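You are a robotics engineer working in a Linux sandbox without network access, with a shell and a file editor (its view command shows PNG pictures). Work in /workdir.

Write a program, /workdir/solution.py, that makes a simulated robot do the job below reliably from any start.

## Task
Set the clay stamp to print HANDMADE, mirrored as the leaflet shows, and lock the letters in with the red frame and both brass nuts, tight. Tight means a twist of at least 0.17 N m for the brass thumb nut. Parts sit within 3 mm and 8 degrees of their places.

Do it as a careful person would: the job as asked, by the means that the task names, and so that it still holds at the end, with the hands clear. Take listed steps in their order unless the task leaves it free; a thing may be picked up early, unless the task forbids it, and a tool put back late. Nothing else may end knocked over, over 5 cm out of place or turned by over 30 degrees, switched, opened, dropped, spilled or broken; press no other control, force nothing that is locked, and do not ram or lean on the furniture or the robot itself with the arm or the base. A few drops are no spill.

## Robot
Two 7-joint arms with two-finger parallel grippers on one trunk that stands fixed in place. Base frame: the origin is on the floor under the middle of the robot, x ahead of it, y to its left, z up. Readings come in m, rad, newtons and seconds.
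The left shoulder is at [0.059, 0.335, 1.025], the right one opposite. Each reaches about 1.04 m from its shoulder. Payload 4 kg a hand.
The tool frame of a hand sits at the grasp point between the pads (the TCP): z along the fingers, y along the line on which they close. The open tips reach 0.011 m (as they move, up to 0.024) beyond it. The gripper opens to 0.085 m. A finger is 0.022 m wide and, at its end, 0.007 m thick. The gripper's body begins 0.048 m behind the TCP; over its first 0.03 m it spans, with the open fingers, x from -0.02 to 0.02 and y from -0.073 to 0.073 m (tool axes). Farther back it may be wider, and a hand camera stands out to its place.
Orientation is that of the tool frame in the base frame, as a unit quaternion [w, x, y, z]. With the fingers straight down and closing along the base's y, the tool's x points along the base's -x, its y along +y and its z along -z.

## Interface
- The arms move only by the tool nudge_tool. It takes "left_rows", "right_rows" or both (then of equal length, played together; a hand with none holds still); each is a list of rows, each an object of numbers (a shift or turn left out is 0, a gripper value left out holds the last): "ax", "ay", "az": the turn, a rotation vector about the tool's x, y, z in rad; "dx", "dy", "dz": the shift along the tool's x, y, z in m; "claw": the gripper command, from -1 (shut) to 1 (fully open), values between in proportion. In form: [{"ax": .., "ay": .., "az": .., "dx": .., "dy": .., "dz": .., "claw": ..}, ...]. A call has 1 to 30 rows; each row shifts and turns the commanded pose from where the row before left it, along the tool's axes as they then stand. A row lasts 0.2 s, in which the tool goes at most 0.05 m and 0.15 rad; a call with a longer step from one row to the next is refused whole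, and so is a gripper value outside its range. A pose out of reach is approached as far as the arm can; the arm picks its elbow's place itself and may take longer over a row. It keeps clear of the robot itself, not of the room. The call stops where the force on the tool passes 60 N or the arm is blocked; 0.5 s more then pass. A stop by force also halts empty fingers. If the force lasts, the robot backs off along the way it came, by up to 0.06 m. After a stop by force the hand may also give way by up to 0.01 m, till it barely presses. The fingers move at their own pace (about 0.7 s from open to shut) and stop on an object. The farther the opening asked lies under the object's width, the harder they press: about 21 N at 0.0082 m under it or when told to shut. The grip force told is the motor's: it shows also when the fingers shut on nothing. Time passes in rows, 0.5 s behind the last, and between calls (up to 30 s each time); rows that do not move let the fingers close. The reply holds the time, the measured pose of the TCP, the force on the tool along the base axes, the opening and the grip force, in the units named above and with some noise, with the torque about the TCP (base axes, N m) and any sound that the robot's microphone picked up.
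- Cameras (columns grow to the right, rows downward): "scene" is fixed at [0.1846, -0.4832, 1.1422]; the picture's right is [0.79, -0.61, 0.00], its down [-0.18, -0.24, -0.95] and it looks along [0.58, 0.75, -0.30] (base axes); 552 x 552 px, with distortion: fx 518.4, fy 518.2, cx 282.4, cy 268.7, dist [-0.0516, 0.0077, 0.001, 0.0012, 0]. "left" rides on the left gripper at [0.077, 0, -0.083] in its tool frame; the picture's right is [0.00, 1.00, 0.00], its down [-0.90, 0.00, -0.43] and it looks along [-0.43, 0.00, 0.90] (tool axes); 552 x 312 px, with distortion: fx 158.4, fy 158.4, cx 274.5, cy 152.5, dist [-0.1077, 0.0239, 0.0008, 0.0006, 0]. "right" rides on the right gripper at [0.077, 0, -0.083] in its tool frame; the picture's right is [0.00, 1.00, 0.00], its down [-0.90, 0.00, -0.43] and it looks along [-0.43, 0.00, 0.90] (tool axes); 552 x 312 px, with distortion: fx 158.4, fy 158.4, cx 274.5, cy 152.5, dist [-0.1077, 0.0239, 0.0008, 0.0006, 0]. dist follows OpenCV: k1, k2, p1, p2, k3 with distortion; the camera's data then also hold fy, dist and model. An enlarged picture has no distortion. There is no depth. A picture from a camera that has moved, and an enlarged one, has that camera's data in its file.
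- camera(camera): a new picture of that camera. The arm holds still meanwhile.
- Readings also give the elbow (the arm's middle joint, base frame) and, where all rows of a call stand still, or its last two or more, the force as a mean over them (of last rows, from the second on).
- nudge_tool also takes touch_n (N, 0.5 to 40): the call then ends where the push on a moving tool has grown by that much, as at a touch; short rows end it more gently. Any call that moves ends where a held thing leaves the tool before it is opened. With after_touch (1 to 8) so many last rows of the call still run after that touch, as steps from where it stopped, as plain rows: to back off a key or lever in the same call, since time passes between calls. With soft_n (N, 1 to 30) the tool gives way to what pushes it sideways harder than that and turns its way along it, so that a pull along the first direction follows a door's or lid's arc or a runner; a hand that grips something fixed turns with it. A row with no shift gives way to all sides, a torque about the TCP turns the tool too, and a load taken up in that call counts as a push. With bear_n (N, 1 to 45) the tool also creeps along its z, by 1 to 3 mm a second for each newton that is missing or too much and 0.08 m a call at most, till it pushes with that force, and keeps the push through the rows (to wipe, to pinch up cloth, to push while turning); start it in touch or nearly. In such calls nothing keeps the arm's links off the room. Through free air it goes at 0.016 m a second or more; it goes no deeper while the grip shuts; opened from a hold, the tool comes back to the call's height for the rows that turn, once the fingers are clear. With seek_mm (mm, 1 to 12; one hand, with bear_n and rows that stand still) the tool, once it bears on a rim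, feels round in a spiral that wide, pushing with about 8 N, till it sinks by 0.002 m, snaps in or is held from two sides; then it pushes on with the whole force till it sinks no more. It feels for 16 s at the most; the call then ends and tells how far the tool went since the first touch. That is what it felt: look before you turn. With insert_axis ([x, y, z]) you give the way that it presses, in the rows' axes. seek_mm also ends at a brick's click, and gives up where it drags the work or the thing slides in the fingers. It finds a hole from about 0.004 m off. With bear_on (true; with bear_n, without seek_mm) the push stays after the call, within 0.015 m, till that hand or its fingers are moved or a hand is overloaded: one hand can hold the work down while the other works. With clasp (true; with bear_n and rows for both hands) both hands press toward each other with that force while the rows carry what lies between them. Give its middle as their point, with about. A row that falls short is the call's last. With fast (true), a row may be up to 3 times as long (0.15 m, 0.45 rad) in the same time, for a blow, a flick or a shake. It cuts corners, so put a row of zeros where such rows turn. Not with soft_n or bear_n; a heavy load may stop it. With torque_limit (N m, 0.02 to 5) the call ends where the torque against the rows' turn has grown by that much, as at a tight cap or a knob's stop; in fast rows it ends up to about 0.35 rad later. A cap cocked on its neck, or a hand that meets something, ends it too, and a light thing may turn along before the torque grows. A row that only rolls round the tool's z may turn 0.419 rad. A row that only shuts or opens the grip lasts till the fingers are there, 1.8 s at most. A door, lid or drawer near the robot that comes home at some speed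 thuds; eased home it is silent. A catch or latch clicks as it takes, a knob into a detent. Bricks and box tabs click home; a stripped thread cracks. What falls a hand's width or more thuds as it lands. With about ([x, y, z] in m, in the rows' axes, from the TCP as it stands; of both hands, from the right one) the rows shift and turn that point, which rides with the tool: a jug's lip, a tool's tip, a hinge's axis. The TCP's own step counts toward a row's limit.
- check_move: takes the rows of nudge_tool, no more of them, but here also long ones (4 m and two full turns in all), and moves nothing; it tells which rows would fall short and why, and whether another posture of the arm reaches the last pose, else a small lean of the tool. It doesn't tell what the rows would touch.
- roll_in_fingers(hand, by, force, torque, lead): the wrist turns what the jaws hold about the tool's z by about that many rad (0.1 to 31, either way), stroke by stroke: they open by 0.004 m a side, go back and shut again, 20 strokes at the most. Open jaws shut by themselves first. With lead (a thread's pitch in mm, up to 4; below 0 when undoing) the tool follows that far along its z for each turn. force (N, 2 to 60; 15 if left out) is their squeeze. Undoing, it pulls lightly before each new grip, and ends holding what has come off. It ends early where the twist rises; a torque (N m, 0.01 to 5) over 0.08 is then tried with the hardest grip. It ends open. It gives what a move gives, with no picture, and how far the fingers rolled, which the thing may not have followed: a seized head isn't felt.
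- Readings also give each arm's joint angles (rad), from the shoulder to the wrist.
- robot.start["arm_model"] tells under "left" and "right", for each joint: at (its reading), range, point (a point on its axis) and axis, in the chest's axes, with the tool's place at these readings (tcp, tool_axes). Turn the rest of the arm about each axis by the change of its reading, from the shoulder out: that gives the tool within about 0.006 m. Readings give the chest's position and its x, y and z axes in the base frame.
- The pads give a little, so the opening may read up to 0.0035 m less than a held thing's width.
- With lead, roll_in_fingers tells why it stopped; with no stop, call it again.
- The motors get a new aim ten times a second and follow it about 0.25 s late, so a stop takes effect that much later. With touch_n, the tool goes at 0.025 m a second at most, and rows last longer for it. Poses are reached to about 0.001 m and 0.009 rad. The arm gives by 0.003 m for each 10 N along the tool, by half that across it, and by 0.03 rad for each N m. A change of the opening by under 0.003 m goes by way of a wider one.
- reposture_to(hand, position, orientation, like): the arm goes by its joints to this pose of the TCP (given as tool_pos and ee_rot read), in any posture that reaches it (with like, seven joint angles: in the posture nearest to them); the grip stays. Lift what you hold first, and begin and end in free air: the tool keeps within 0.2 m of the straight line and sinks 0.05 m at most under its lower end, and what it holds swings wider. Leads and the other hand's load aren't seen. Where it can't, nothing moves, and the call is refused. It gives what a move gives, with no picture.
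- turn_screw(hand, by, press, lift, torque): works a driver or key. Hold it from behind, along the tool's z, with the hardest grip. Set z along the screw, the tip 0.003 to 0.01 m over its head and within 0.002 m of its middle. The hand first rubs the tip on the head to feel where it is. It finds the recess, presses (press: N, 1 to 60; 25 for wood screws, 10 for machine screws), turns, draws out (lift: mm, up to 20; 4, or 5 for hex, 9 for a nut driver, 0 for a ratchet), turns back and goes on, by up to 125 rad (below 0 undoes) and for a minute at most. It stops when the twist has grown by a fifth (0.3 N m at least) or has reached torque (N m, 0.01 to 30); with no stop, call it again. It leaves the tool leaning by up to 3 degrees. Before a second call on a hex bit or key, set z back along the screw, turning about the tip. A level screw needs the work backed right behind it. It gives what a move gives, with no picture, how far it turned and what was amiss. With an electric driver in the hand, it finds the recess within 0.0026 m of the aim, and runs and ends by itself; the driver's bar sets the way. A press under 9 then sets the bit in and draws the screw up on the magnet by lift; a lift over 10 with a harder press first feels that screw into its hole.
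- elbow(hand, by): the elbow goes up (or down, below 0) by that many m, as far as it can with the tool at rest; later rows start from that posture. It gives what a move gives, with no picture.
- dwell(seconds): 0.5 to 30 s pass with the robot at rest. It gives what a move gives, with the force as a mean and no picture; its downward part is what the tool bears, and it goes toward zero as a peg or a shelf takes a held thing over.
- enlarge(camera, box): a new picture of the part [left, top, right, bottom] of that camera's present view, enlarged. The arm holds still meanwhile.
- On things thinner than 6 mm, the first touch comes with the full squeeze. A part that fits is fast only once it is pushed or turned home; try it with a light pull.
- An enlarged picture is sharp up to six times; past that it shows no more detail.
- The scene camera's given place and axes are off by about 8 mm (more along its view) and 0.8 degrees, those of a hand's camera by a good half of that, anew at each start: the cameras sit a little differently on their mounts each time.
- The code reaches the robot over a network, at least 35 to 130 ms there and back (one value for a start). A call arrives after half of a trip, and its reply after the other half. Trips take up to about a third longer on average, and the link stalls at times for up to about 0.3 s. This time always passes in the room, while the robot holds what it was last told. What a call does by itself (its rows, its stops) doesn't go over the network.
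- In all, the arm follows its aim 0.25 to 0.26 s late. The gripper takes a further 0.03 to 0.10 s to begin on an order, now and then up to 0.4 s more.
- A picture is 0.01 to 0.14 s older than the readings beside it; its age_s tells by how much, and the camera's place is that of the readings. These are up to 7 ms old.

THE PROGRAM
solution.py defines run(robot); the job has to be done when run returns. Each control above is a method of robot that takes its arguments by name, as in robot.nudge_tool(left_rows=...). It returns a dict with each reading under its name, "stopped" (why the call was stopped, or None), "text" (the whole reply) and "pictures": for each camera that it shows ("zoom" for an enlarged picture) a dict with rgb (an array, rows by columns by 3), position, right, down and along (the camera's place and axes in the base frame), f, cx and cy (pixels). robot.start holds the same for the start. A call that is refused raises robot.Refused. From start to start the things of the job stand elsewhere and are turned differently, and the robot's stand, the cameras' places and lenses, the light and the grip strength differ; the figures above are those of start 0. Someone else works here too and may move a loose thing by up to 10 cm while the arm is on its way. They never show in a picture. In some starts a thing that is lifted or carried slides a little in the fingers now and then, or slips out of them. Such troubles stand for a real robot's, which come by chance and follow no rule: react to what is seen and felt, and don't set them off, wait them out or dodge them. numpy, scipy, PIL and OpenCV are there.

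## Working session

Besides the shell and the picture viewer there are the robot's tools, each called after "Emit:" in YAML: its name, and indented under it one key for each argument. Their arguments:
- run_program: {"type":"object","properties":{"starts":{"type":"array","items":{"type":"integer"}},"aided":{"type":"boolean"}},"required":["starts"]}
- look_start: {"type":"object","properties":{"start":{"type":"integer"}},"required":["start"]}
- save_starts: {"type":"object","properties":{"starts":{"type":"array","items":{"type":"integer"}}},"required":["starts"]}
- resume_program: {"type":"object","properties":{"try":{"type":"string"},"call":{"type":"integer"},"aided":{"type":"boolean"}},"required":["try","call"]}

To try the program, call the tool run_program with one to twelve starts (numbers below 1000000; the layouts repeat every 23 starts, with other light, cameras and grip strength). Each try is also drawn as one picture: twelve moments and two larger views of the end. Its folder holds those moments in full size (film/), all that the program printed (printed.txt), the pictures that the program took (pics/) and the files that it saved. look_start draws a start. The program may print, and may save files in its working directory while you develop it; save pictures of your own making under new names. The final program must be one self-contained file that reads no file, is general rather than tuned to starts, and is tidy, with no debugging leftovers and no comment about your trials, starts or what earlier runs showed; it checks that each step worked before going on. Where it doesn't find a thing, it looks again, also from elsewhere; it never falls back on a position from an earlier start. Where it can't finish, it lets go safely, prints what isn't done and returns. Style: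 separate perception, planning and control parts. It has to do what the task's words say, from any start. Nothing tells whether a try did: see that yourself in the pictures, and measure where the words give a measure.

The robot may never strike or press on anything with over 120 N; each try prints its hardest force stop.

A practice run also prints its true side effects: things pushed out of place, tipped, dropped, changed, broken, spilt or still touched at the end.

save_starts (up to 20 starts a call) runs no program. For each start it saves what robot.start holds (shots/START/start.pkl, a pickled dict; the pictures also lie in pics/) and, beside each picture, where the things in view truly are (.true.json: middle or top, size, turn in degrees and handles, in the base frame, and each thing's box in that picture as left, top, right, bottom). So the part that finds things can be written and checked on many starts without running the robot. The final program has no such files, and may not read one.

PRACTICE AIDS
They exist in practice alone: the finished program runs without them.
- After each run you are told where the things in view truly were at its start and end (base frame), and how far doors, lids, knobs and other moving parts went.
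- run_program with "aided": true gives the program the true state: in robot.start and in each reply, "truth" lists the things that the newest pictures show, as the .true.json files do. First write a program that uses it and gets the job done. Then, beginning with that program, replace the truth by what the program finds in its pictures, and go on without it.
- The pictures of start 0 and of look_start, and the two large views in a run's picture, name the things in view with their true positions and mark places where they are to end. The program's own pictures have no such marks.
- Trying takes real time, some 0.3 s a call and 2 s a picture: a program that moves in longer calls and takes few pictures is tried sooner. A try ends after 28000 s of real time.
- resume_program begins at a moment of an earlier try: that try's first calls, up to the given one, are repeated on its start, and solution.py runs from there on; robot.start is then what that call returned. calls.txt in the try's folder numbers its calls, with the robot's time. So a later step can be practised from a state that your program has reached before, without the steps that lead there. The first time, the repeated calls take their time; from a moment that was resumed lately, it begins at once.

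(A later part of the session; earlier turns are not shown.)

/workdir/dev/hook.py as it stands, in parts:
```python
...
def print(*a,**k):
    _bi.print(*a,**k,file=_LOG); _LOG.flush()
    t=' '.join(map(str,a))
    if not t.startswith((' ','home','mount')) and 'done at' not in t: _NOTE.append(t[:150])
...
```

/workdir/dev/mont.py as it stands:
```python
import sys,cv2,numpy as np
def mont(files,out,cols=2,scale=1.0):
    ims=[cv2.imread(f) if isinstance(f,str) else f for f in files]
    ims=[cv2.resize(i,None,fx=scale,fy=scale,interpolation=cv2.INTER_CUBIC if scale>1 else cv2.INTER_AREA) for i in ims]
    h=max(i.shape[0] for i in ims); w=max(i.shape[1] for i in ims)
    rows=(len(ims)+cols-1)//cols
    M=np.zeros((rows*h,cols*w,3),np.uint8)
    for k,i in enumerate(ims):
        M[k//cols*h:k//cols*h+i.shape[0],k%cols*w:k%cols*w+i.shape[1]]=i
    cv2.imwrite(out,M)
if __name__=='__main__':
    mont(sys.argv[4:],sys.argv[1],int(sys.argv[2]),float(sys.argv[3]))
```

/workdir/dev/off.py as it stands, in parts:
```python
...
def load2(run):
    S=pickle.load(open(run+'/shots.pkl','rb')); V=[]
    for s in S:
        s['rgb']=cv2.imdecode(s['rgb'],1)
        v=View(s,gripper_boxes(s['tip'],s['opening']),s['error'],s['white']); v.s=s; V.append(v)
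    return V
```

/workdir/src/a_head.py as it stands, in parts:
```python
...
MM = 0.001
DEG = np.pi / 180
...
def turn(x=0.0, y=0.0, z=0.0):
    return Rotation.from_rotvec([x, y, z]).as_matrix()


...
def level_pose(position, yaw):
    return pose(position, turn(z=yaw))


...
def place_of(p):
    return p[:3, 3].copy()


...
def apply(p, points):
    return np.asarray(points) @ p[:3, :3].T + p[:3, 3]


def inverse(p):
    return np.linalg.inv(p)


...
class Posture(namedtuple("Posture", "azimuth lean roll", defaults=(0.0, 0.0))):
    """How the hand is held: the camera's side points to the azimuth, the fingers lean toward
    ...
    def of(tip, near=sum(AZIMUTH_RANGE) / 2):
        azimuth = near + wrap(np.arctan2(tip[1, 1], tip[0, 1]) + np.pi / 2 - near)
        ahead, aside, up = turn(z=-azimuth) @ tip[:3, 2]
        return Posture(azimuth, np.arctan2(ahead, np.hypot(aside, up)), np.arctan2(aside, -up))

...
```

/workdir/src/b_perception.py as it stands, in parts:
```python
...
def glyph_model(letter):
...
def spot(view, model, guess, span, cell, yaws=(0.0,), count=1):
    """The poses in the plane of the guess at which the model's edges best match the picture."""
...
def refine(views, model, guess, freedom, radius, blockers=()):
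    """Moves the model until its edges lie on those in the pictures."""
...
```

Emit:
run_program:
  starts: [0,1,2,3,4,10]
  aided: true

```text
start 0: the program ran to its end; ended at 345 s after 273 calls; force stops 0; side effects: bs e7 is still touched; picture: runs/025_start0/film.png
truly, at the start (base frame, m): type holder middle [0.742, 0.081, 0.755], turned -82.0 degrees; letter h block middle [0.565, 0.116, 0.76], turned -89.0 degrees; letter a block middle [0.567, 0.166, 0.76], turned -96.0 degrees; letter n block middle [0.629, 0.214, 0.76], turned -90.0 degrees; letter d block middle [0.562, 0.016, 0.76], turned 92.0 degrees; letter m block middle [0.624, 0.064, 0.76], turned -94.0 degrees; letter a block middle [0.622, 0.014, 0.76], turned -87.0 degrees; letter d block middle [0.627, 0.164, 0.76], turned 85.0 degrees; letter e block middle [0.564, 0.066, 0.76], turned -95.0 degrees; clamp frame middle [0.854, 0.153, 0.756], turned -85.0 degrees; brass thumb nut middle [0.681, 0.294, 0.746], turned -80.0 degrees; brass thumb nut middle [0.734, -0.086, 0.746], turned -65.0 degrees; letter t block middle [0.569, 0.216, 0.76], turned -97.0 degrees; brush carton middle [0.64, -0.218, 0.749], turned -2.0 degrees; letter k block middle [0.625, 0.114, 0.76], turned -88.0 degrees; type tray middle [0.595, 0.115, 0.745], turned -92.0 degrees
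truly, at the end (base frame, m): type holder middle [0.741, 0.082, 0.755], turned -81.0 degrees; letter h block middle [0.751, 0.016, 0.763], turned -81.0 degrees; letter a block middle [0.736, 0.11, 0.763], turned -81.0 degrees; letter n block middle [0.745, 0.054, 0.763], turned -81.0 degrees; letter d block middle [0.742, 0.072, 0.763], turned -81.0 degrees; letter m block middle [0.739, 0.091, 0.763], turned -81.0 degrees; letter a block middle [0.748, 0.035, 0.763], turned -81.0 degrees; letter d block middle [0.733, 0.129, 0.763], turned -81.0 degrees; letter e block middle [0.731, 0.148, 0.763], turned -82.0 degrees; clamp frame middle [0.854, 0.153, 0.756], turned -85.0 degrees; brass thumb nut middle [0.681, 0.294, 0.746], turned -80.0 degrees; brass thumb nut middle [0.734, -0.086, 0.746], turned -65.0 degrees; letter k block middle [0.625, 0.114, 0.76], turned -88.0 degrees; frame rest middle [0.854, 0.153, 0.747], turned -85.0 degrees; type tray middle [0.595, 0.115, 0.745], turned -92.0 degrees; letter t block middle [0.569, 0.216, 0.76], turned -97.0 degrees
letter 8 (E): the block would not go into its pocket | Not done: the block would not go into its pocket elbow 0.468

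start 1: the program ran to its end; ended at 111 s after 75 calls; force stops 0; side effects: bs h0 is still touched; picture: runs/025_start1/film.png
truly, at the start (base frame, m): type holder middle [0.733, 0.132, 0.755], turned -92.0 degrees; letter h block middle [0.556, 0.05, 0.76], turned -86.0 degrees; letter a block middle [0.555, 0.1, 0.76], turned -93.0 degrees; letter n block middle [0.615, 0.151, 0.76], turned -87.0 degrees; letter d block middle [0.557, -0.05, 0.76], turned 95.0 degrees; letter m block middle [0.616, 0.001, 0.76], turned -91.0 degrees; letter a block middle [0.617, -0.049, 0.76], turned -84.0 degrees; letter d block middle [0.615, 0.101, 0.76], turned 88.0 degrees; letter e block middle [0.556, 0.0, 0.76], turned -92.0 degrees; clamp frame middle [0.868, 0.088, 0.756], turned -94.0 degrees; brass thumb nut middle [0.649, 0.255, 0.746], turned -114.0 degrees; brass thumb nut middle [0.747, -0.063, 0.746], turned -74.0 degrees; letter t block middle [0.555, 0.15, 0.76], turned -94.0 degrees; brush carton middle [0.64, -0.218, 0.749], turned -2.0 degrees; letter k block middle [0.616, 0.051, 0.76], turned -85.0 degrees; type tray middle [0.586, 0.05, 0.745], turned -89.0 degrees
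truly, at the end (base frame, m): type holder middle [0.733, 0.132, 0.755], turned -92.0 degrees; letter h block middle [0.731, 0.066, 0.763], turned -92.0 degrees; letter a block middle [0.577, 0.079, 0.76], turned -97.0 degrees; letter n block middle [0.615, 0.151, 0.76], turned -87.0 degrees; letter d block middle [0.557, -0.05, 0.76], turned 95.0 degrees; letter m block middle [0.616, 0.001, 0.76], turned -91.0 degrees; letter a block middle [0.617, -0.049, 0.76], turned -84.0 degrees; letter d block middle [0.615, 0.101, 0.76], turned 88.0 degrees; letter e block middle [0.556, 0.0, 0.76], turned -92.0 degrees; clamp frame middle [0.868, 0.088, 0.756], turned -94.0 degrees; brass thumb nut middle [0.649, 0.255, 0.746], turned -114.0 degrees; brass thumb nut middle [0.747, -0.063, 0.746], turned -74.0 degrees; letter k block middle [0.616, 0.051, 0.76], turned -85.0 degrees; frame rest middle [0.868, 0.088, 0.747], turned -94.0 degrees; type tray middle [0.586, 0.05, 0.745], turned -89.0 degrees; letter t block middle [0.555, 0.15, 0.76], turned -94.0 degrees
letter 1 (H): the block would not go into its pocket | Not done: the block would not go into its pocket elbow 0.4602

start 2: the program ran to its end; ended at 962 s after 616 calls; force stops 0; side effects: none; picture: runs/025_start2/film.png
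truly, at the start (base frame, m): type holder middle [0.724, 0.092, 0.755], turned -89.0 degrees; letter h block middle [0.576, 0.132, 0.76], turned -87.0 degrees; letter a block middle [0.576, 0.182, 0.76], turned -94.0 degrees; letter n block middle [0.637, 0.232, 0.76], turned -88.0 degrees; letter d block middle [0.576, 0.032, 0.76], turned 94.0 degrees; letter m block middle [0.636, 0.082, 0.76], turned -92.0 degrees; letter a block middle [0.636, 0.032, 0.76], turned -85.0 degrees; letter d block middle [0.636, 0.182, 0.76], turned 87.0 degrees; letter e block middle [0.576, 0.082, 0.76], turned -93.0 degrees; clamp frame middle [0.819, 0.046, 0.756], turned -84.0 degrees; brass thumb nut middle [0.813, 0.222, 0.746], turned -94.0 degrees; brass thumb nut middle [0.742, -0.114, 0.746], turned -90.0 degrees; letter t block middle [0.577, 0.232, 0.76], turned -95.0 degrees; letter k block middle [0.636, 0.132, 0.76], turned -86.0 degrees; type tray middle [0.606, 0.132, 0.745], turned -90.0 degrees; brush carton middle [0.64, -0.218, 0.749], turned -2.0 degrees
truly, at the end (base frame, m): type holder middle [0.725, 0.092, 0.755], turned -90.0 degrees; letter h block middle [0.726, 0.025, 0.763], turned -91.0 degrees; letter a block middle [0.725, 0.12, 0.763], turned -89.0 degrees; letter n block middle [0.726, 0.064, 0.763], turned -89.0 degrees; letter d block middle [0.725, 0.083, 0.763], turned -89.0 degrees; letter m block middle [0.725, 0.102, 0.763], turned -89.0 degrees; letter a block middle [0.725, 0.044, 0.763], turned -90.0 degrees; letter d block middle [0.725, 0.139, 0.763], turned -89.0 degrees; letter e block middle [0.724, 0.158, 0.763], turned -89.0 degrees; clamp frame middle [0.725, 0.092, 0.756], turned -89.0 degrees; brass thumb nut middle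 [0.724, 0.204, 0.764], turned -120.0 degrees; brass thumb nut middle [0.726, -0.02, 0.764], turned -105.0 degrees; frame rest middle [0.818, 0.046, 0.747], turned -84.0 degrees; letter k block middle [0.636, 0.132, 0.76], turned -86.0 degrees; trinket dish middle [0.765, -0.215, 0.75], turned -90.0 degrees; type tray middle [0.606, 0.132, 0.745], turned -90.0 degrees
truly, parts that move: brown mailer left inner wall turns from 90 (shut) to 0 (open) degrees: 0 at the start, 0 to 0 on the way, 0 at the end
 elbow 0.5005

start 3: the program ran to its end; ended at 178 s after 121 calls; force stops 0; side effects: bs n2 is still touched; picture: runs/025_start3/film.png
truly, at the start (base frame, m): type holder middle [0.741, 0.092, 0.755], turned -82.0 degrees; letter h block middle [0.564, 0.112, 0.76], turned -90.0 degrees; letter a block middle [0.567, 0.162, 0.76], turned -97.0 degrees; letter n block middle [0.629, 0.209, 0.76], turned -91.0 degrees; letter d block middle [0.559, 0.012, 0.76], turned 91.0 degrees; letter m block middle [0.622, 0.059, 0.76], turned -95.0 degrees; letter a block middle [0.619, 0.009, 0.76], turned -88.0 degrees; letter d block middle [0.627, 0.159, 0.76], turned 84.0 degrees; letter e block middle [0.562, 0.062, 0.76], turned -96.0 degrees; clamp frame middle [0.844, 0.104, 0.756], turned -82.0 degrees; brass thumb nut middle [0.791, 0.315, 0.746], turned -107.0 degrees; brass thumb nut middle [0.637, -0.077, 0.746], turned -100.0 degrees; letter t block middle [0.569, 0.212, 0.76], turned -98.0 degrees; letter k block middle [0.624, 0.109, 0.76], turned -89.0 degrees; type tray middle [0.594, 0.11, 0.745], turned -93.0 degrees; brush carton middle [0.64, -0.218, 0.749], turned -2.0 degrees
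truly, at the end (base frame, m): type holder middle [0.741, 0.092, 0.755], turned -82.0 degrees; letter h block middle [0.751, 0.026, 0.763], turned -82.0 degrees; letter a block middle [0.567, 0.162, 0.76], turned -97.0 degrees; letter n block middle [0.745, 0.064, 0.763], turned -82.0 degrees; letter d block middle [0.559, 0.012, 0.76], turned 91.0 degrees; letter m block middle [0.622, 0.059, 0.76], turned -95.0 degrees; letter a block middle [0.747, 0.045, 0.763], turned -83.0 degrees; letter d block middle [0.627, 0.159, 0.76], turned 84.0 degrees; letter e block middle [0.562, 0.062, 0.76], turned -96.0 degrees; clamp frame middle [0.844, 0.104, 0.756], turned -82.0 degrees; brass thumb nut middle [0.791, 0.315, 0.746], turned -107.0 degrees; brass thumb nut middle [0.637, -0.077, 0.746], turned -100.0 degrees; frame rest middle [0.844, 0.104, 0.747], turned -82.0 degrees; letter k block middle [0.624, 0.109, 0.76], turned -89.0 degrees; type tray middle [0.594, 0.11, 0.745], turned -93.0 degrees; letter t block middle [0.569, 0.212, 0.76], turned -98.0 degrees
letter 3 (N): the block would not go into its pocket | Not done: the block would not go into its pocket elbow 0.4531

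start 4: the program ran to its end; ended at 950 s after 626 calls; force stops 0; side effects: none; picture: runs/025_start4/film.png
truly, at the start (base frame, m): type holder middle [0.738, 0.079, 0.755], turned -86.0 degrees; letter h block middle [0.572, 0.151, 0.76], turned -86.0 degrees; letter a block middle [0.572, 0.201, 0.76], turned -93.0 degrees; letter n block middle [0.631, 0.252, 0.76], turned -87.0 degrees; letter d block middle [0.573, 0.051, 0.76], turned 95.0 degrees; letter m block middle [0.633, 0.102, 0.76], turned -91.0 degrees; letter a block middle [0.633, 0.052, 0.76], turned -84.0 degrees; letter d block middle [0.632, 0.202, 0.76], turned 88.0 degrees; letter e block middle [0.573, 0.101, 0.76], turned -92.0 degrees; clamp frame middle [0.848, 0.042, 0.756], turned -106.0 degrees; brass thumb nut middle [0.733, 0.299, 0.746], turned -95.0 degrees; brass thumb nut middle [0.721, -0.109, 0.746], turned -64.0 degrees; letter t block middle [0.571, 0.251, 0.76], turned -94.0 degrees; letter k block middle [0.632, 0.152, 0.76], turned -85.0 degrees; type tray middle [0.602, 0.152, 0.745], turned -89.0 degrees; brush carton middle [0.64, -0.218, 0.749], turned -2.0 degrees
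truly, at the end (base frame, m): type holder middle [0.736, 0.08, 0.755], turned -86.0 degrees; letter h block middle [0.741, 0.014, 0.763], turned -86.0 degrees; letter a block middle [0.734, 0.108, 0.763], turned -86.0 degrees; letter n block middle [0.738, 0.051, 0.763], turned -86.0 degrees; letter d block middle [0.737, 0.071, 0.763], turned -86.0 degrees; letter m block middle [0.736, 0.09, 0.763], turned -86.0 degrees; letter a block middle [0.74, 0.033, 0.763], turned -87.0 degrees; letter d block middle [0.733, 0.127, 0.763], turned -86.0 degrees; letter e block middle [0.731, 0.146, 0.763], turned -86.0 degrees; clamp frame middle [0.736, 0.08, 0.756], turned -86.0 degrees; brass thumb nut middle [0.729, 0.191, 0.765], turned 133.0 degrees; brass thumb nut middle [0.744, -0.032, 0.764], turned -80.0 degrees; frame rest middle [0.848, 0.042, 0.747], turned -106.0 degrees; trinket dish middle [0.765, -0.215, 0.75], turned -90.0 degrees; brush carton middle [0.64, -0.218, 0.749], turned -2.0 degrees; letter k block middle [0.632, 0.152, 0.76], turned -85.0 degrees
truly, parts that move: brown mailer left inner wall turns from 90 (shut) to 0 (open) degrees: 0 at the start, 0 to 0 on the way, 0 at the end
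 elbow 0.4903

start 10: the program ran to its end; ended at 143 s after 93 calls; force stops 0; side effects: bs a5 is still touched; picture: runs/025_start10/film.png
truly, at the start (base frame, m): type holder middle [0.738, 0.138, 0.755], turned -84.0 degrees; letter h block middle [0.571, 0.107, 0.76], turned -84.0 degrees; letter a block middle [0.568, 0.157, 0.76], turned -91.0 degrees; letter n block middle [0.626, 0.21, 0.76], turned -85.0 degrees; letter d block middle [0.575, 0.007, 0.76], turned 97.0 degrees; letter m block middle [0.633, 0.06, 0.76], turned -89.0 degrees; letter a block middle [0.635, 0.01, 0.76], turned -82.0 degrees; letter d block middle [0.628, 0.16, 0.76], turned 90.0 degrees; letter e block middle [0.573, 0.057, 0.76], turned -90.0 degrees; clamp frame middle [0.856, 0.139, 0.756], turned -104.0 degrees; brass thumb nut middle [0.754, 0.309, 0.746], turned -108.0 degrees; brass thumb nut middle [0.7, -0.105, 0.746], turned -117.0 degrees; letter t block middle [0.566, 0.207, 0.76], turned -92.0 degrees; letter k block middle [0.63, 0.11, 0.76], turned -83.0 degrees; type tray middle [0.601, 0.108, 0.745], turned -87.0 degrees; brush carton middle [0.64, -0.218, 0.749], turned -2.0 degrees
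truly, at the end (base frame, m): type holder middle [0.735, 0.137, 0.755], turned -84.0 degrees; letter h block middle [0.742, 0.071, 0.763], turned -84.0 degrees; letter a block middle [0.568, 0.157, 0.76], turned -91.0 degrees; letter n block middle [0.626, 0.21, 0.76], turned -85.0 degrees; letter d block middle [0.575, 0.007, 0.76], turned 97.0 degrees; letter m block middle [0.633, 0.06, 0.76], turned -89.0 degrees; letter a block middle [0.74, 0.09, 0.763], turned -84.0 degrees; letter d block middle [0.628, 0.16, 0.76], turned 90.0 degrees; letter e block middle [0.573, 0.057, 0.76], turned -90.0 degrees; clamp frame middle [0.856, 0.139, 0.756], turned -104.0 degrees; brass thumb nut middle [0.754, 0.309, 0.746], turned -108.0 degrees; brass thumb nut middle [0.7, -0.105, 0.746], turned -117.0 degrees; letter k block middle [0.63, 0.11, 0.76], turned -83.0 degrees; frame rest middle [0.856, 0.139, 0.747], turned -104.0 degrees; type tray middle [0.601, 0.108, 0.745], turned -87.0 degrees; letter t block middle [0.566, 0.207, 0.76], turned -92.0 degrees
letter 2 (A): the block would not go into its pocket | Not done: the block would not go into its pocket elbow 0.4329
```

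```bash
cd /workdir; for s in 0 1 3 10; do tail -12 runs/025_start$s/log.txt | cut -c1-200; echo; done; grep -h "  end \[" runs/025_start*/log.txt | awk '{print}' | head -50 | tr '\n' ' '; for s in 2 4; do sed -n '/frame: done/,$p' runs/025_start$s/log.txt | grep -v "stroke 0.1 " | cut -c1-200; done
```

```text
  slide [-0.06 -0.36] 0.0 0.96 0.02
   [59 look_at_pocket 313.6]
  pocket [-0.   0.2] 0.93 1.0 40 0.0
   [60 measure_held 313.6]
  slide [ 0.51 -0.3 ] 0.0 0.88 0.02
   [61 measure_held 317.4]
  slide [ 0.01 -0.29] -0.0 0.87 0.02
  press {}  None 0.7688 [-1.6 -0.4  5.3]
  press {'seek_mm': 1.5}  it sank and bears again, or is held from two  [-0.0004, -0.0013, -0.006] 0.7628 [ 0.5 -0.7  0.4]
  press {'seek_mm': 3}  it sank and bears again, or is held from two  [-0.0013, 0.0002, 0.0] 0.7628 [-1.   0.5  1.1]
letter 8 (E): the block would not go into its pocket
Not done: the block would not go into its pocket

  slide [-0.22  0.06] 0.0 1.0 0.0199
   [17 look_at_pocket 95.7]
  pocket [-0.  -0.4] 0.99 1.0 40 0.0
   [18 measure_held 95.7]
  slide [0.03 0.09] -0.0 1.0 0.0199
   [19 measure_held 99.0]
  slide [1.54 0.04] -0.0 0.92 0.0199
  press {}  None 0.7626 [-0.7 -1.7  4.1]
  press {'seek_mm': 1.5}  it sank and bears again, or is held from two  [0.0002, -0.0001, -0.005] 0.7576 [ 0.4 -0.5  1.4]
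  press {'seek_mm': 3}  it sank and bears again, or is held from two  [-0.0002, 0.0, 0.0002] 0.7578 [-1.2 -0.3  0.3]
letter 1 (H): the block would not go into its pocket
Not done: the block would not go into its pocket

  slide [-0.08 -0.09] -0.0 0.96 0.0202
   [29 look_at_pocket 147.7]
  pocket [-0.1 -0.1] 0.91 1.0 40 0.0
   [30 measure_held 147.7]
  slide [ 0.33 -0.48] -0.0 0.74 0.0202
   [31 measure_held 151.0]
  slide [ 0.05 -0.38] 0.0 0.69 0.0202
  press {}  None 0.7634 [-0.8 -0.6  4.2]
  press {'seek_mm': 1.5}  [0.0002, -0.0001, 0.0] 0.7634 [-0.1 -1.6  5.3]
  press {'seek_mm': 3}  it sank and bears again, or is held from two  [0.0005, -0.0003, 0.0002] 0.7635 [ 0.  -0.3  0. ]
letter 3 (N): the block would not go into its pocket
Not done: the block would not go into its pocket

  slide [-0.28 -0.26] 0.0 0.82 0.0194
   [23 look_at_pocket 107.0]
  pocket [-0.2  0. ] 0.87 1.0 40 0.0
   [24 measure_held 107.0]
  slide [0.39 0.28] -0.0 0.78 0.0194
   [25 measure_held 109.6]
  slide [0.05 0.08] -0.0 0.78 0.0194
  press {}  None 0.7624 [-0.3 -0.4 -0.8]
  press {'seek_mm': 1.5}  [-0.0001, 0.0003, 0.0] 0.7619 [1.3 0.1 4.4]
  press {'seek_mm': 3}  it sank and bears again, or is held from two  [-0.0032, -0.001, 0.0002] 0.7622 [-2.1 -0.9  0.3]
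letter 2 (A): the block would not go into its pocket
Not done: the block would not go into its pocket

  end [ 0.3  0.7 -5.8]   end [-0.3  0.  -6.2]   end [-0.1  0.  -5.4]   end [ 0.4 -0.  -6. ]   end [ 0.1  0.1 -6.1]   end [ 0.1  0.1 -5.9]   end [-0.3  0.1 -5.7]   end [ 0.4  0.6 -6.2]   end [ 0.7  0.1 -6.2]   end [ 0.4 -0.2 -6.2]   end [ 0.1  0.5 -6.1]   end [-0.2 -0.6 -6.1]   end [-0.2  0.1 -6.1]   end [ 0.3  0.8 -6.3]   end [ 0.7  0.4 -6. ]   end [ 0.2 -0.3 -6.1]   end [ 0.   0.2  1.9 -0.4 -2.9  2.6]   end [-0.2 -0.3  0. ] -88.87 0.94 1.0 81   end [ 0.3 -0.2  0. ] -88.94 0.95 1.0 81   end [-0.2  1.1  0. ] -89.05 0.72 0.85 69   end [-0.4 -0.2  0. ] -89.3 0.79 1.0 70   end [-0.2  0.   0. ] -89.31 0.75 0.98 63   end [0.5 0.3 0. ] -89.24 0.58 0.83 60   end [0.2 0.5 0. ] -89.37 0.72 0.85 69   end [0. 0. 0.] -89.27 0.56 0.83 59   end [ 0.2  0.7 -6. ]   end [-0.7  0.3 -6.1]   end [ 0.1  0.3 -6.1]   end [-0.   0.4 -6.2]   end [ 0.3  0.2 -6. ]   end [-0.1  0.5 -6. ]   end [-0.1  0.6 -6. ]   end [ 0.5 -0.5 -6.2]   end [ 0.3  0.4 -6.1]   end [-0.3 -0.4 -5.5]   end [-0.9 -0.6  1.3 -0.5  2.8  1.1]   end [-0.1 -0.   0. ] -85.61 0.94 1.0 81   end [ 0.  -0.1  0. ] -85.63 0.91 0.98 79   end [-0.3 -0.4  0. ] -85.48 0.75 0.86 70   end [-0.9  0.3  0. ] -85.29 0.77 1.0 68   end [ 0.2 -0.5  0. ] -85.27 0.66 0.98 59   end [-0.  -0.2  0. ] -85.43 0.56 0.87 60   end [ 0.3 -0.1  0. ] -85.81 0.74 0.85 68   end [-0.1  0.4  0. ] -85.7 0.61 0.83 59 frame: done at 414 s
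   [75 find_stud 416.0]
  end [-0.2 -0.3  0. ] -88.87 0.94 1.0 81
  stud 0.26
   [76 find_nut 418.9]
  nut [0.813  0.2221 0.7397] 0.97 1.0
   [77 measure_held 426.0]
  slide [-0.44  0.11] -0.0 0.56 0.0249
   [78 find_stud 429.2]
  end [ 0.3 -0.2  0. ] -88.94 0.95 1.0 81
   [79 measure_held 429.2]
  slide [-0.3   0.39] 0.0 0.46 0.0249
  press {}  None 0.7708 [-2.9  0.5  5.1]
  on [ 0.4  0.2 -4.7 -8.1 -5.6 -2. ]
   [80 find_stud 443.6]
  end [-0.2  1.1  0. ] -89.05 0.72 0.85 69
  stud 0.96
   [81 nut_on_stud 445.1]
  nut on stud [0.2 0.2 5.5] 0.83
  strokes [   0.  134. -171.]
left nut: done at 610 s
   [82 find_stud 620.9]
  end [-0.4 -0.2  0. ] -89.3 0.79 1.0 70
  stud 0.28
   [83 find_nut 623.9]
  nut [ 0.7416 -0.1138  0.7397] 0.98 1.0
   [84 measure_held 632.0]
  slide [-0.38 -0.27] -0.0 0.68 0.0247
   [85 find_stud 635.1]
  end [-0.2  0.   0. ] -89.31 0.75 0.98 63
   [86 measure_held 635.1]
  slide [-0.19 -0.38] -0.0 0.52 0.0247
  press {}  None 0.7754 [-3.3  1.7  5.3]
  press {'seek_mm': 1.5}  [-0.0021, 0.0001, -0.0046] 0.7709 [-0.5  2.8  4. ]
  on [ -0.7  -0.9  -5.1   4.  -19.1  -5. ]
   [87 find_stud 670.9]
  end [0.5 0.3 0. ] -89.24 0.58 0.83 60
  stud 0.97
   [88 nut_on_stud 672.5]
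  nut on stud [-0.7 -0.1  4.9] 0.83
  strokes [ 15.  32. -88.]
right nut: done at 862 s
   [89 find_stud 866.4]
  end [0.2 0.5 0. ] -89.37 0.72 0.85 69
  stud 0.97
   [90 nut_on_stud 868.1]
  nut on stud [ 0.2  0.2 -0.5] 0.83
   tuck [0.3069 0.1158 1.2887] [0.3338 0.2257 1.3235] 873.2 None
   [91 tighten_nut 880.5]
  stroke 0.14 5.5 0.025 [ 0.2  0.4 -0.8] [ 0.06  0.06 -0.09] 41.0 884.9 stopped in row 5 (left hand): the torque grew by the amount 
   [92 tighten_nut 885.9]
  stroke 0.17 1.7 0.0248 [-0.4 -2.3 -1.8] [ 0.11 -0.02 -0.15] 40.2 889.0 stopped in row 3 (left hand): the torque grew by the amount 
   [93 tighten_nut 890.2]
  stroke 0.2 4.4 0.025 [ 0.5 -0.5  1.2] [ 0.11 -0.06 -0.11] 40.2 894.1 stopped in row 4 (left hand): the torque grew by the amount 
   [94 tighten_nut 895.1]
  stroke 0.22 1.1 0.0248 [-0.2  0.4  1.8] [ 0.03 -0.01 -0.15] 40.7 898.3 stopped in row 3 (left hand): the torque grew by the amount 
   [95 tighten_nut 899.3]
  stroke 0.24 2.9 0.0248 [1.6 0.4 0.3] [-0.1   0.01 -0.01] 40.7 902.9 stopped in row 3 (left hand): the torque grew by the amount 
   [96 tighten_nut 903.9]
  stroke 0.27 0.3 0.0244 [0.2 0.8 0.5] [ 0.06  0.   -0.08] 40.4 907.0 stopped in row 2 (left hand): the torque grew by the amount 
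   [97 tighten_nut 908.0]
  stroke 0.3 3.0 0.0243 [-1.3 -0.9 -0.5] [ 0.01  0.03 -0.02] 40.7 911.5 stopped in row 3 (left hand): the torque grew by the amount 
   [98 tighten_nut 912.7]
tightening the left nut: done at 913 s
   [99 find_stud 922.5]
  end [0. 0. 0.] -89.27 0.56 0.83 59
  stud 0.96
   [100 nut_on_stud 924.2]
  nut on stud [-0.6 -0.1 -0.8] 0.85
   [101 tighten_nut 929.7]
  stroke 0.14 3.6 0.0247 [-0.2 -0.1  0.5] [-0.05  0.04  0.03] 40.7 933.1 stopped in row 3 (left hand): the torque grew by the amount 
   [102 tighten_nut 934.1]
  stroke 0.17 3.1 0.0248 [-2.2  0.6  0.4] [-0.09 -0.03 -0.07] 40.3 937.5 stopped in row 3 (left hand): the torque grew by the amount 
   [103 tighten_nut 938.5]
  stroke 0.2 2.4 0.0247 [ 0.2 -0.1  0.6] [-0.13 -0.05 -0.09] 40.8 941.9 stopped in row 2 (left hand): the torque grew by the amount 
   [104 tighten_nut 942.9]
  stroke 0.22 0.8 0.0243 [-1.1  0.7  2. ] [-0.09  0.02 -0.08] 40.9 945.9 stopped in row 2 (left hand): the torque grew by the amount 
   [105 tighten_nut 946.9]
  stroke 0.24 2.5 0.0243 [0.1 1.2 0.7] [-0.05 -0.05 -0.1 ] 41.1 950.2 stopped in row 3 (left hand): the torque grew by the amount 
   [106 tighten_nut 951.2]
  stroke 0.27 2.0 0.0238 [-0.2  0.7  0.6] [ 0.08  0.06 -0.21] 40.8 954.3 stopped in row 3 (left hand): the torque grew by the amount 
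   [107 tighten_nut 955.3]
  stroke 0.3 2.7 0.024 [ 1.9 -0.1 -0.4] [ 0.17  0.03 -0.11] 40.7 958.8 stopped in row 3 (left hand): the torque grew by the amount 
   [108 tighten_nut 959.8]
tightening the right nut: done at 960 s
frame: done at 457 s
   [75 find_stud 458.8]
  end [-0.1 -0.   0. ] -85.61 0.94 1.0 81
  stud 0.24
   [76 find_nut 461.8]
  nut [0.7332 0.2986 0.7399] 0.97 1.0
   [77 measure_held 468.4]
  slide [0.18 0.18] 0.0 0.61 0.0247
   [78 find_stud 471.6]
  end [ 0.  -0.1  0. ] -85.63 0.91 0.98 79
   [79 measure_held 471.6]
  slide [-0.26 -0.46] 0.0 0.49 0.0247
  on [ 0.3  0.3 -5.2 -1.4 -6.6 -4.6]
   [80 find_stud 487.4]
  end [-0.3 -0.4  0. ] -85.48 0.75 0.86 70
  stud 0.96
   [81 nut_on_stud 490.2]
  nut on stud [ 0.9 -0.4  5.2] 0.84
  strokes [   0.  133. -167.]
left nut: done at 633 s
   [82 find_stud 639.6]
  end [-0.9  0.3  0. ] -85.29 0.77 1.0 68
  stud 0.28
   [83 wide_view 641.7]
   [84 find_nut 645.1]
  nut [ 0.7206 -0.1093  0.7399] 0.98 1.0
   [85 measure_held 654.0]
  slide [-0.27 -0.47] 0.0 0.69 0.0246
   [86 find_stud 657.2]
  end [ 0.2 -0.5  0. ] -85.27 0.66 0.98 59
   [87 measure_held 657.2]
  slide [-0.04 -0.48] 0.0 0.66 0.0246
  on [ 0.1 -0.6 -5.3  4.   2.4 -2.7]
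   [88 find_stud 673.8]
  end [-0.  -0.2  0. ] -85.43 0.56 0.87 60
  stud 0.96
   [89 nut_on_stud 676.6]
  nut on stud [ 0.4 -0.8  4.9] 0.83
  strokes [ 20.  27. -83.]
right nut: done at 871 s
   [90 find_stud 875.0]
  end [ 0.3 -0.1  0. ] -85.81 0.74 0.85 68
  stud 0.97
   [91 nut_on_stud 877.9]
  nut on stud [ 0.9 -0.4  0.3] 0.85
   tuck [0.3072 0.1138 1.2869] [0.3406 0.23   1.3206] 883.2 None
   [92 tighten_nut 890.2]
  stroke 0.14 44.8 0.0237 [-0.6 -1.9  0.1] [ 0.03 -0.03  0.03] 28.9 898.8 None
   [93 tighten_nut 899.8]
tightening the left nut: done at 900 s
   [94 find_stud 907.5]
  end [-0.1  0.4  0. ] -85.7 0.61 0.83 59
  stud 0.96
   [95 nut_on_stud 910.4]
  nut on stud [ 0.4 -0.8 -0.4] 0.85
   [96 tighten_nut 917.0]
  stroke 0.14 1.5 0.0244 [ 0.  -0.7  0.1] [-0.02  0.   -0.04] 28.8 920.2 stopped in row 3 (left hand): the torque grew by the amount 
   [97 tighten_nut 921.5]
  stroke 0.17 0.5 0.0243 [-0.1 -0.3  1.2] [ 0.01  0.02 -0.08] 29.0 924.5 stopped in row 2 (left hand): the torque grew by the amount 
   [98 tighten_nut 925.5]
  stroke 0.2 0.3 0.0239 [-0.7  0.4  0.2] [-0.01  0.01 -0.1 ] 28.8 928.5 stopped in row 2 (left hand): the torque grew by the amount 
   [99 tighten_nut 929.5]
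  stroke 0.22 4.0 0.0244 [-0.4  0.   0.4] [0.08 0.05 0.08] 29.1 933.4 stopped in row 4 (left hand): the torque grew by the amount 
   [100 tighten_nut 934.5]
  stroke 0.24 1.9 0.0243 [0.3 1.4 0.7] [-0.01  0.01 -0.07] 28.7 937.5 stopped in row 3 (left hand): the torque grew by the amount 
   [101 tighten_nut 938.5]
  stroke 0.27 2.6 0.0244 [ 1.3  0.3 -0.1] [ 0.05 -0.06 -0.11] 28.7 942.0 stopped in row 3 (left hand): the torque grew by the amount 
   [102 tighten_nut 943.0]
  stroke 0.3 4.1 0.0247 [0.2 0.4 0. ] [ 0.02  0.   -0.06] 28.8 946.8 stopped in row 4 (left hand): the torque grew by the amount 
   [103 tighten_nut 947.8]
tightening the right nut: done at 948 s
```

```bash
cd /workdir && cat > dev/t10.py <<'EOF'
from off import *
np.set_printoptions(precision=1)
import re
for s in sys.argv[1:]:
    V=load2('runs/'+s); print(s)
    for i,v in enumerate(V):
        if v.s['tag']!='measure_held': continue
        tip=v.s['tip']
        t=min(v.s['truth'],key=lambda t: np.linalg.norm(np.array(t.get('centre',[9,9,9]))-place_of(tip)))
        loc=apply(inverse(tip),t['centre'])*1e3
        po=Posture.of(tip); lev=turn(z=-po.azimuth)@(np.array(t['centre'])-place_of(tip))*1e3
        out=''
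        if 'letter' in t['name']:
            L=t['name'].split()[1].upper(); g=level_pose(np.array(t['centre'])-[0,0,.01525],t['yaw']*DEG)
            if L in 'HN': pass
            (_,r),=spot(v,glyph_model(L),g,6*MM,.4*MM)
            f=refine([v],glyph_model(L),r,np.array([.02,.02,.02,0,0,.3]),MM)
            out=(turn(z=-po.azimuth)@(place_of(f.pose)-place_of(g))*1e3,round(f.agreement,2))
        print(i,t['name'][:8],round(po.lean/DEG),lev,{k:t[k] for k in t if k in('tilt','tilted')},out)
print(t)
EOF
cd dev && cd .. && python3 dev/t10.py 025_start0 025_start1 025_start3 025_start10 2>&1 | cut -c1-220
```

```text
025_start0
16 letter h 25 [1.3 0.2 3.5] {'tilt': 0} (array([-0.1, -0.5, -2.6]), 0.95)
18 letter h 25 [1.  0.1 2.9] {'tilt': 0} (array([-0.1, -0.3, -2.2]), 0.98)
19 letter h 25 [ 2.  -0.1  2.6] {'tilt': 1} (array([-0.7, -0.1, -1.5]), 1.0)
22 letter a 26 [ 1.6 -0.5  4.2] {'tilt': 0} (array([0.9, 0.3, 2.6]), 0.91)
24 letter a 26 [2.  0.1 4. ] {'tilt': 0} (array([ 0.5, -0. ,  4.8]), 0.91)
25 letter a 26 [ 2.1 -0.3  3.3] {'tilt': 0} (array([0.6, 0. , 4.6]), 0.91)
28 letter n 25 [1.  0.3 3.5] {'tilt': 0} (array([ 0.1, -0.1, -2.4]), 0.99)
30 letter n 26 [0.9 0.2 3.4] {'tilt': 0} (array([-0.1, -0.4, -2.5]), 0.97)
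31 letter n 25 [ 1.1 -0.   2.8] {'tilt': 0} (array([-0.3, -0.2, -1.2]), 0.97)
34 letter d 26 [ 1.  -0.4  2.9] {'tilt': 0} (array([-0.1,  0.7, -0.3]), 0.93)
36 letter d 25 [ 0.7 -0.4  3.6] {'tilt': 0} (array([-0.2,  0. , -3. ]), 0.97)
37 letter d 26 [0.3 0.2 3.3] {'tilt': 0} (array([ 0. , -0.4, -1.9]), 0.97)
40 letter m 26 [0.8 0.3 2.8] {'tilt': 0} (array([-0.3, -0.5, -1.8]), 0.92)
42 letter m 25 [ 1.5 -0.2  3.6] {'tilt': 0} (array([-0.8,  0.2, -2.5]), 0.95)
43 letter m 26 [1.3 0.2 3.3] {'tilt': 0} (array([-0.7, -0.2, -2.3]), 0.94)
46 letter a 26 [1.5 0.  4.1] {'tilt': 0} (array([1.1, 0.2, 4.2]), 0.93)
48 letter a 26 [ 2.1 -0.1  3.2] {'tilt': 0} (array([ 0.6, -0.3,  6.9]), 0.96)
49 letter a 26 [1.9 0.2 4.3] {'tilt': 1} (array([ 0.8, -0.2,  5.8]), 0.96)
52 letter d 26 [1.4 0.  2.2] {'tilt': 0} (array([ 0.1, -0.1, -0.1]), 0.86)
54 letter d 26 [1.  0.1 2.8] {'tilt': 0} (array([-0.1, -0.7, -2.6]), 0.96)
55 letter d 26 [ 0.8 -0.   3.1] {'tilt': 0} (array([ 0. , -0.2, -2.8]), 0.97)
58 letter e 25 [1.2 0.2 3.5] {'tilt': 1} (array([-0.1, -0.4, -2.8]), 0.99)
60 letter e 25 [ 1.2  0.3 -0. ] {'tilt': 1} (array([ 0.1, -0.5, -2.1]), 1.0)
61 letter e 25 [ 1.5  0.4 -0. ] {'tilt': 1} (array([-0.1, -0.8, -2.2]), 0.97)
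025_start1
16 letter h 5 [ 2.1 -0.   8.1] {'tilt': 0} (array([-0. ,  0.5, -1.3]), 1.0)
18 letter h 5 [1.6 0.1 7.4] {'tilt': 1} (array([ 0.8, -0.3, -0.8]), 1.0)
19 letter h 5 [1.4 0.6 5.3] {'tilt': 0} (array([ 0.4, -0.1, -0.8]), 1.0)
025_start3
16 letter h 25 [1.6 0.6 3.8] {'tilt': 0} (array([-0.1, -0.7, -2.1]), 0.98)
18 letter h 26 [ 1.9 -0.   2.1] {'tilt': 0} (array([-0.6, -0.6, -1.1]), 0.98)
19 letter h 25 [1.6 0.1 3.6] {'tilt': 0} (array([-0.2,  0. , -1.7]), 0.98)
22 letter a 26 [0.8 0.5 3.5] {'tilt': 0} (array([ 0.7, -0.4,  4.3]), 0.93)
24 letter a 25 [1.1 0.5 3.1] {'tilt': 0} (array([ 0.6, -0.7,  6.6]), 0.84)
25 letter a 26 [ 1.5 -0.4  3.5] {'tilt': 1} (array([0.1, 0.2, 5.8]), 0.96)
28 letter n 26 [ 0.4 -0.2  3.6] {'tilt': 0} (array([-0. ,  0.2, -2. ]), 0.97)
30 letter n 25 [ 0.5 -0.4 -1.1] {'tilt': 0} (array([-0.1,  0.3, -1.1]), 0.93)
31 letter n 26 [ 0.1 -0.4 -1.1] {'tilt': 0} (array([ 0.2,  0.2, -1.6]), 0.86)
025_start10
16 letter h 26 [ 1.  -0.4  3.5] {'tilt': 0} (array([ 0.4, -0.3, -2.8]), 0.98)
18 letter h 26 [1.5 0.3 2.3] {'tilt': 0} (array([ 0.6, -0.7,  5. ]), 0.77)
19 letter h 26 [2.  1.2 2.8] {'tilt': 0} (array([-0.2, -0.7, -1.9]), 0.98)
22 letter a 26 [ 0.6 -0.3  4.7] {'tilt': 0} (array([0.8, 0. , 2.5]), 0.96)
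24 letter a 26 [ 0.9 -0.2  0.5] {'tilt': 0} (array([ 1.1, -0.3,  6.1]), 0.82)
25 letter a 26 [0.7 0.2 0.7] {'tilt': 0} (array([ 0.9, -0.4,  4.3]), 0.93)
{'name': 'letter a block', 'centre': [0.742, 0.092, 0.776], 'size': [0.016, 0.028, 0.031], 'yaw': -83.0, 'tilt': 0, 'foot_top_z': [0.76, 0.791]}
```

```bash
cd /workdir && cat > dev/t11.py <<'EOF'
from off import *
for s in sys.argv[1:]:
    V=load2('runs/'+s); print(s)
    for i,v in enumerate(V):
        if v.s['tag'] not in('tighten_nut','nut_on_stud'): continue
        tip=v.s['tip']
        t=min([t for t in v.s['truth'] if 'nut' in t['name']],key=lambda t: np.linalg.norm(np.array(t['centre'])-place_of(tip)))
        h=[t for t in v.s['truth'] if 'holder' in t['name']]
        print(i,v.s['tag'],t['centre'],t['yaw'],h and h[0]['yaw'])
EOF
python3 dev/t11.py 025_start2 025_start4; grep "stroke 0.1 " runs/025_start4/log.txt | head -9 | cut -c1-170;  grep "stroke 0.1 " runs/025_start2/log.txt | cut -c1-170
```

```text
025_start2
81 nut_on_stud [0.723, 0.204, 0.77] -126.0 -89.0
88 nut_on_stud [0.726, -0.02, 0.77] -113.0 -90.0
90 nut_on_stud [0.725, 0.204, 0.764] -101.0 -90.0
91 tighten_nut [0.725, 0.204, 0.764] -101.0 -90.0
92 tighten_nut [0.725, 0.204, 0.764] -106.0 -90.0
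93 tighten_nut [0.726, 0.204, 0.764] -108.0 -90.0
94 tighten_nut [0.726, 0.204, 0.764] -112.0 -90.0
95 tighten_nut [0.725, 0.204, 0.764] -114.0 -90.0
96 tighten_nut [0.725, 0.204, 0.764] -117.0 -90.0
97 tighten_nut [0.724, 0.204, 0.764] -117.0 -89.0
98 tighten_nut [0.724, 0.204, 0.764] -120.0 -89.0
100 nut_on_stud [0.726, -0.02, 0.764] -91.0 -89.0
101 tighten_nut [0.726, -0.02, 0.764] -91.0 -89.0
102 tighten_nut [0.726, -0.02, 0.764] -95.0 -90.0
103 tighten_nut [0.726, -0.02, 0.764] -98.0 -89.0
104 tighten_nut [0.726, -0.02, 0.764] -100.0 -90.0
105 tighten_nut [0.726, -0.02, 0.764] -102.0 -90.0
106 tighten_nut [0.726, -0.02, 0.764] -104.0 -90.0
107 tighten_nut [0.726, -0.02, 0.764] -105.0 -90.0
108 tighten_nut [0.726, -0.02, 0.764] -105.0 -90.0
025_start4
81 nut_on_stud [0.729, 0.191, 0.77] -135.0 -86.0
89 nut_on_stud [0.746, -0.032, 0.77] -88.0 -86.0
91 nut_on_stud [0.729, 0.191, 0.765] 178.0 -86.0
92 tighten_nut [0.729, 0.191, 0.765] 178.0 -86.0
93 tighten_nut [0.729, 0.191, 0.765] 133.0 -86.0
95 nut_on_stud [0.745, -0.032, 0.764] -72.0 -86.0
96 tighten_nut [0.745, -0.032, 0.764] -72.0 -86.0
97 tighten_nut [0.744, -0.032, 0.764] -75.0 -86.0
98 tighten_nut [0.744, -0.032, 0.764] -76.0 -86.0
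99 tighten_nut [0.744, -0.032, 0.764] -78.0 -86.0
100 tighten_nut [0.744, -0.032, 0.764] -78.0 -86.0
101 tighten_nut [0.744, -0.032, 0.764] -78.0 -86.0
102 tighten_nut [0.744, -0.032, 0.764] -79.0 -86.0
103 tighten_nut [0.744, -0.032, 0.764] -80.0 -86.0
  stroke 0.1 300.4 0.0248 [-3.   0.9 -0.3] [-0.03  0.02  0.01] 28.6 511.9 None
  stroke 0.1 300.1 0.0249 [1.8 0.7 0.9] [0.   0.02 0.02] 28.8 533.8 None
  stroke 0.1 300.1 0.0249 [-3.   1.  -0.2] [-0.02  0.    0.03] 29.2 554.9 None
  stroke 0.1 300.4 0.0246 [-1.5 -0.3 -1. ] [0.02 0.   0.02] 28.3 575.7 None
  stroke 0.1 300.1 0.0247 [-2.3  0.8 -0.4] [-0.02 -0.04  0.01] 28.9 596.7 None
  stroke 0.1 300.5 0.0246 [ 2.1  2.6 -0.8] [ 0.14 -0.05  0.  ] 28.9 617.6 None
  stroke 0.1 58.0 0.0239 [1.  0.6 1.9] [ 0.   -0.05 -0.02] 28.6 631.7 stopped in row 9 (left hand): the torque grew by the amount 
  stroke 0.1 110.1 0.0249 [-2.4 -0.3 -0.9] [0.04 0.03 0.  ] 28.9 688.3 None
  stroke 0.1 109.8 0.0239 [ 0.7  0.4 -0.6] [ 0.   -0.01  0.01] 29.2 697.8 None
  stroke 0.1 304.6 0.0246 [ 0.   0.2 -1.5] [-0.06 -0.06 -0.05] 41.2 466.7 None
  stroke 0.1 304.7 0.025 [0.3 1.1 0.9] [-0.02  0.01  0.01] 40.8 488.5 None
  stroke 0.1 305.0 0.0246 [ 0.6  0.3 -0.7] [ 0.01  0.04 -0.01] 40.8 509.4 None
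  stroke 0.1 305.7 0.025 [ 1.3  0.  -0.1] [0.01 0.04 0.03] 40.6 530.5 None
  stroke 0.1 305.3 0.0246 [-2.6  1.5 -0.4] [-0.08  0.01  0.04] 40.8 551.7 None
  stroke 0.1 305.1 0.0245 [ 0.3 -0.4 -2.5] [ 0.03  0.   -0.01] 40.6 573.4 None
  stroke 0.1 305.1 0.0243 [0.5 1.  0.8] [-0.03 -0.01  0.09] 40.3 596.0 None
  stroke 0.1 5.0 0.0244 [-0.5  0.4  0.8] [ 0.1   0.   -0.08] 40.4 609.4 stopped in row 3 (left hand): the torque grew by the amount 
  stroke 0.1 120.2 0.0246 [ 0.3 -2.9  0. ] [-0.02 -0.07  0.  ] 40.5 684.4 None
  stroke 0.1 120.1 0.0249 [-0.8 -2.6 -0.8] [ 0.02  0.03 -0.04] 40.6 695.6 None
  stroke 0.1 120.3 0.0246 [ 1.5 -3.3  1.5] [-0.01  0.05  0.01] 40.6 705.6 None
  stroke 0.1 120.5 0.0247 [-0.6 -4.3  0.3] [ 0.04 -0.05  0.01] 40.8 716.5 None
  stroke 0.1 120.0 0.0249 [-5.   3.   5.1] [0.08 0.16 0.02] 40.8 726.7 None
  stroke 0.1 120.2 0.0247 [-3.8  0.5  0.3] [ 0.05  0.17 -0.01] 40.6 737.2 None
  stroke 0.1 120.2 0.0248 [-1.6 -2.9  1.3] [-0.04 -0.03 -0.02] 40.5 747.3 None
  stroke 0.1 119.8 0.0248 [ 1.9 -4.   0.4] [0.   0.02 0.  ] 41.3 757.6 None
  stroke 0.1 119.9 0.0247 [-1.1  0.4  0. ] [0.02 0.02 0.05] 40.5 768.7 None
  stroke 0.1 120.2 0.0248 [-0.9 -1.6  0.6] [0.02 0.03 0.  ] 40.7 778.9 None
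  stroke 0.1 120.0 0.0249 [-2.1  2.   0.2] [0.06 0.11 0.01] 40.9 789.0 None
  stroke 0.1 119.9 0.0244 [-4.3 -1.8  0.4] [ 0.04 -0.07 -0.02] 40.9 799.0 None
  stroke 0.1 120.0 0.0244 [-1.4  0.3  0. ] [ 0.04 -0.07 -0.05] 41.3 809.4 None
  stroke 0.1 120.3 0.0243 [-3.1 -1.6  1. ] [ 0.01 -0.05 -0.04] 41.4 819.3 None
  stroke 0.1 120.2 0.0242 [-0.9 -2.2 -0.1] [ 0.05 -0.01  0.01] 40.8 830.3 None
  stroke 0.1 120.2 0.0245 [0.6 1.8 0.4] [ 0.03  0.01 -0.01] 40.4 840.4 None
  stroke 0.1 119.7 0.0244 [ 0.  -0.8  2.8] [ 0.06 -0.05  0.  ] 40.6 850.6 None
  stroke 0.1 107.5 0.0239 [ 2.6 -1.4  0.1] [ 0.01 -0.03 -0.07] 41.2 860.9 stopped in row 16 (left hand): the torque grew by the amount
```

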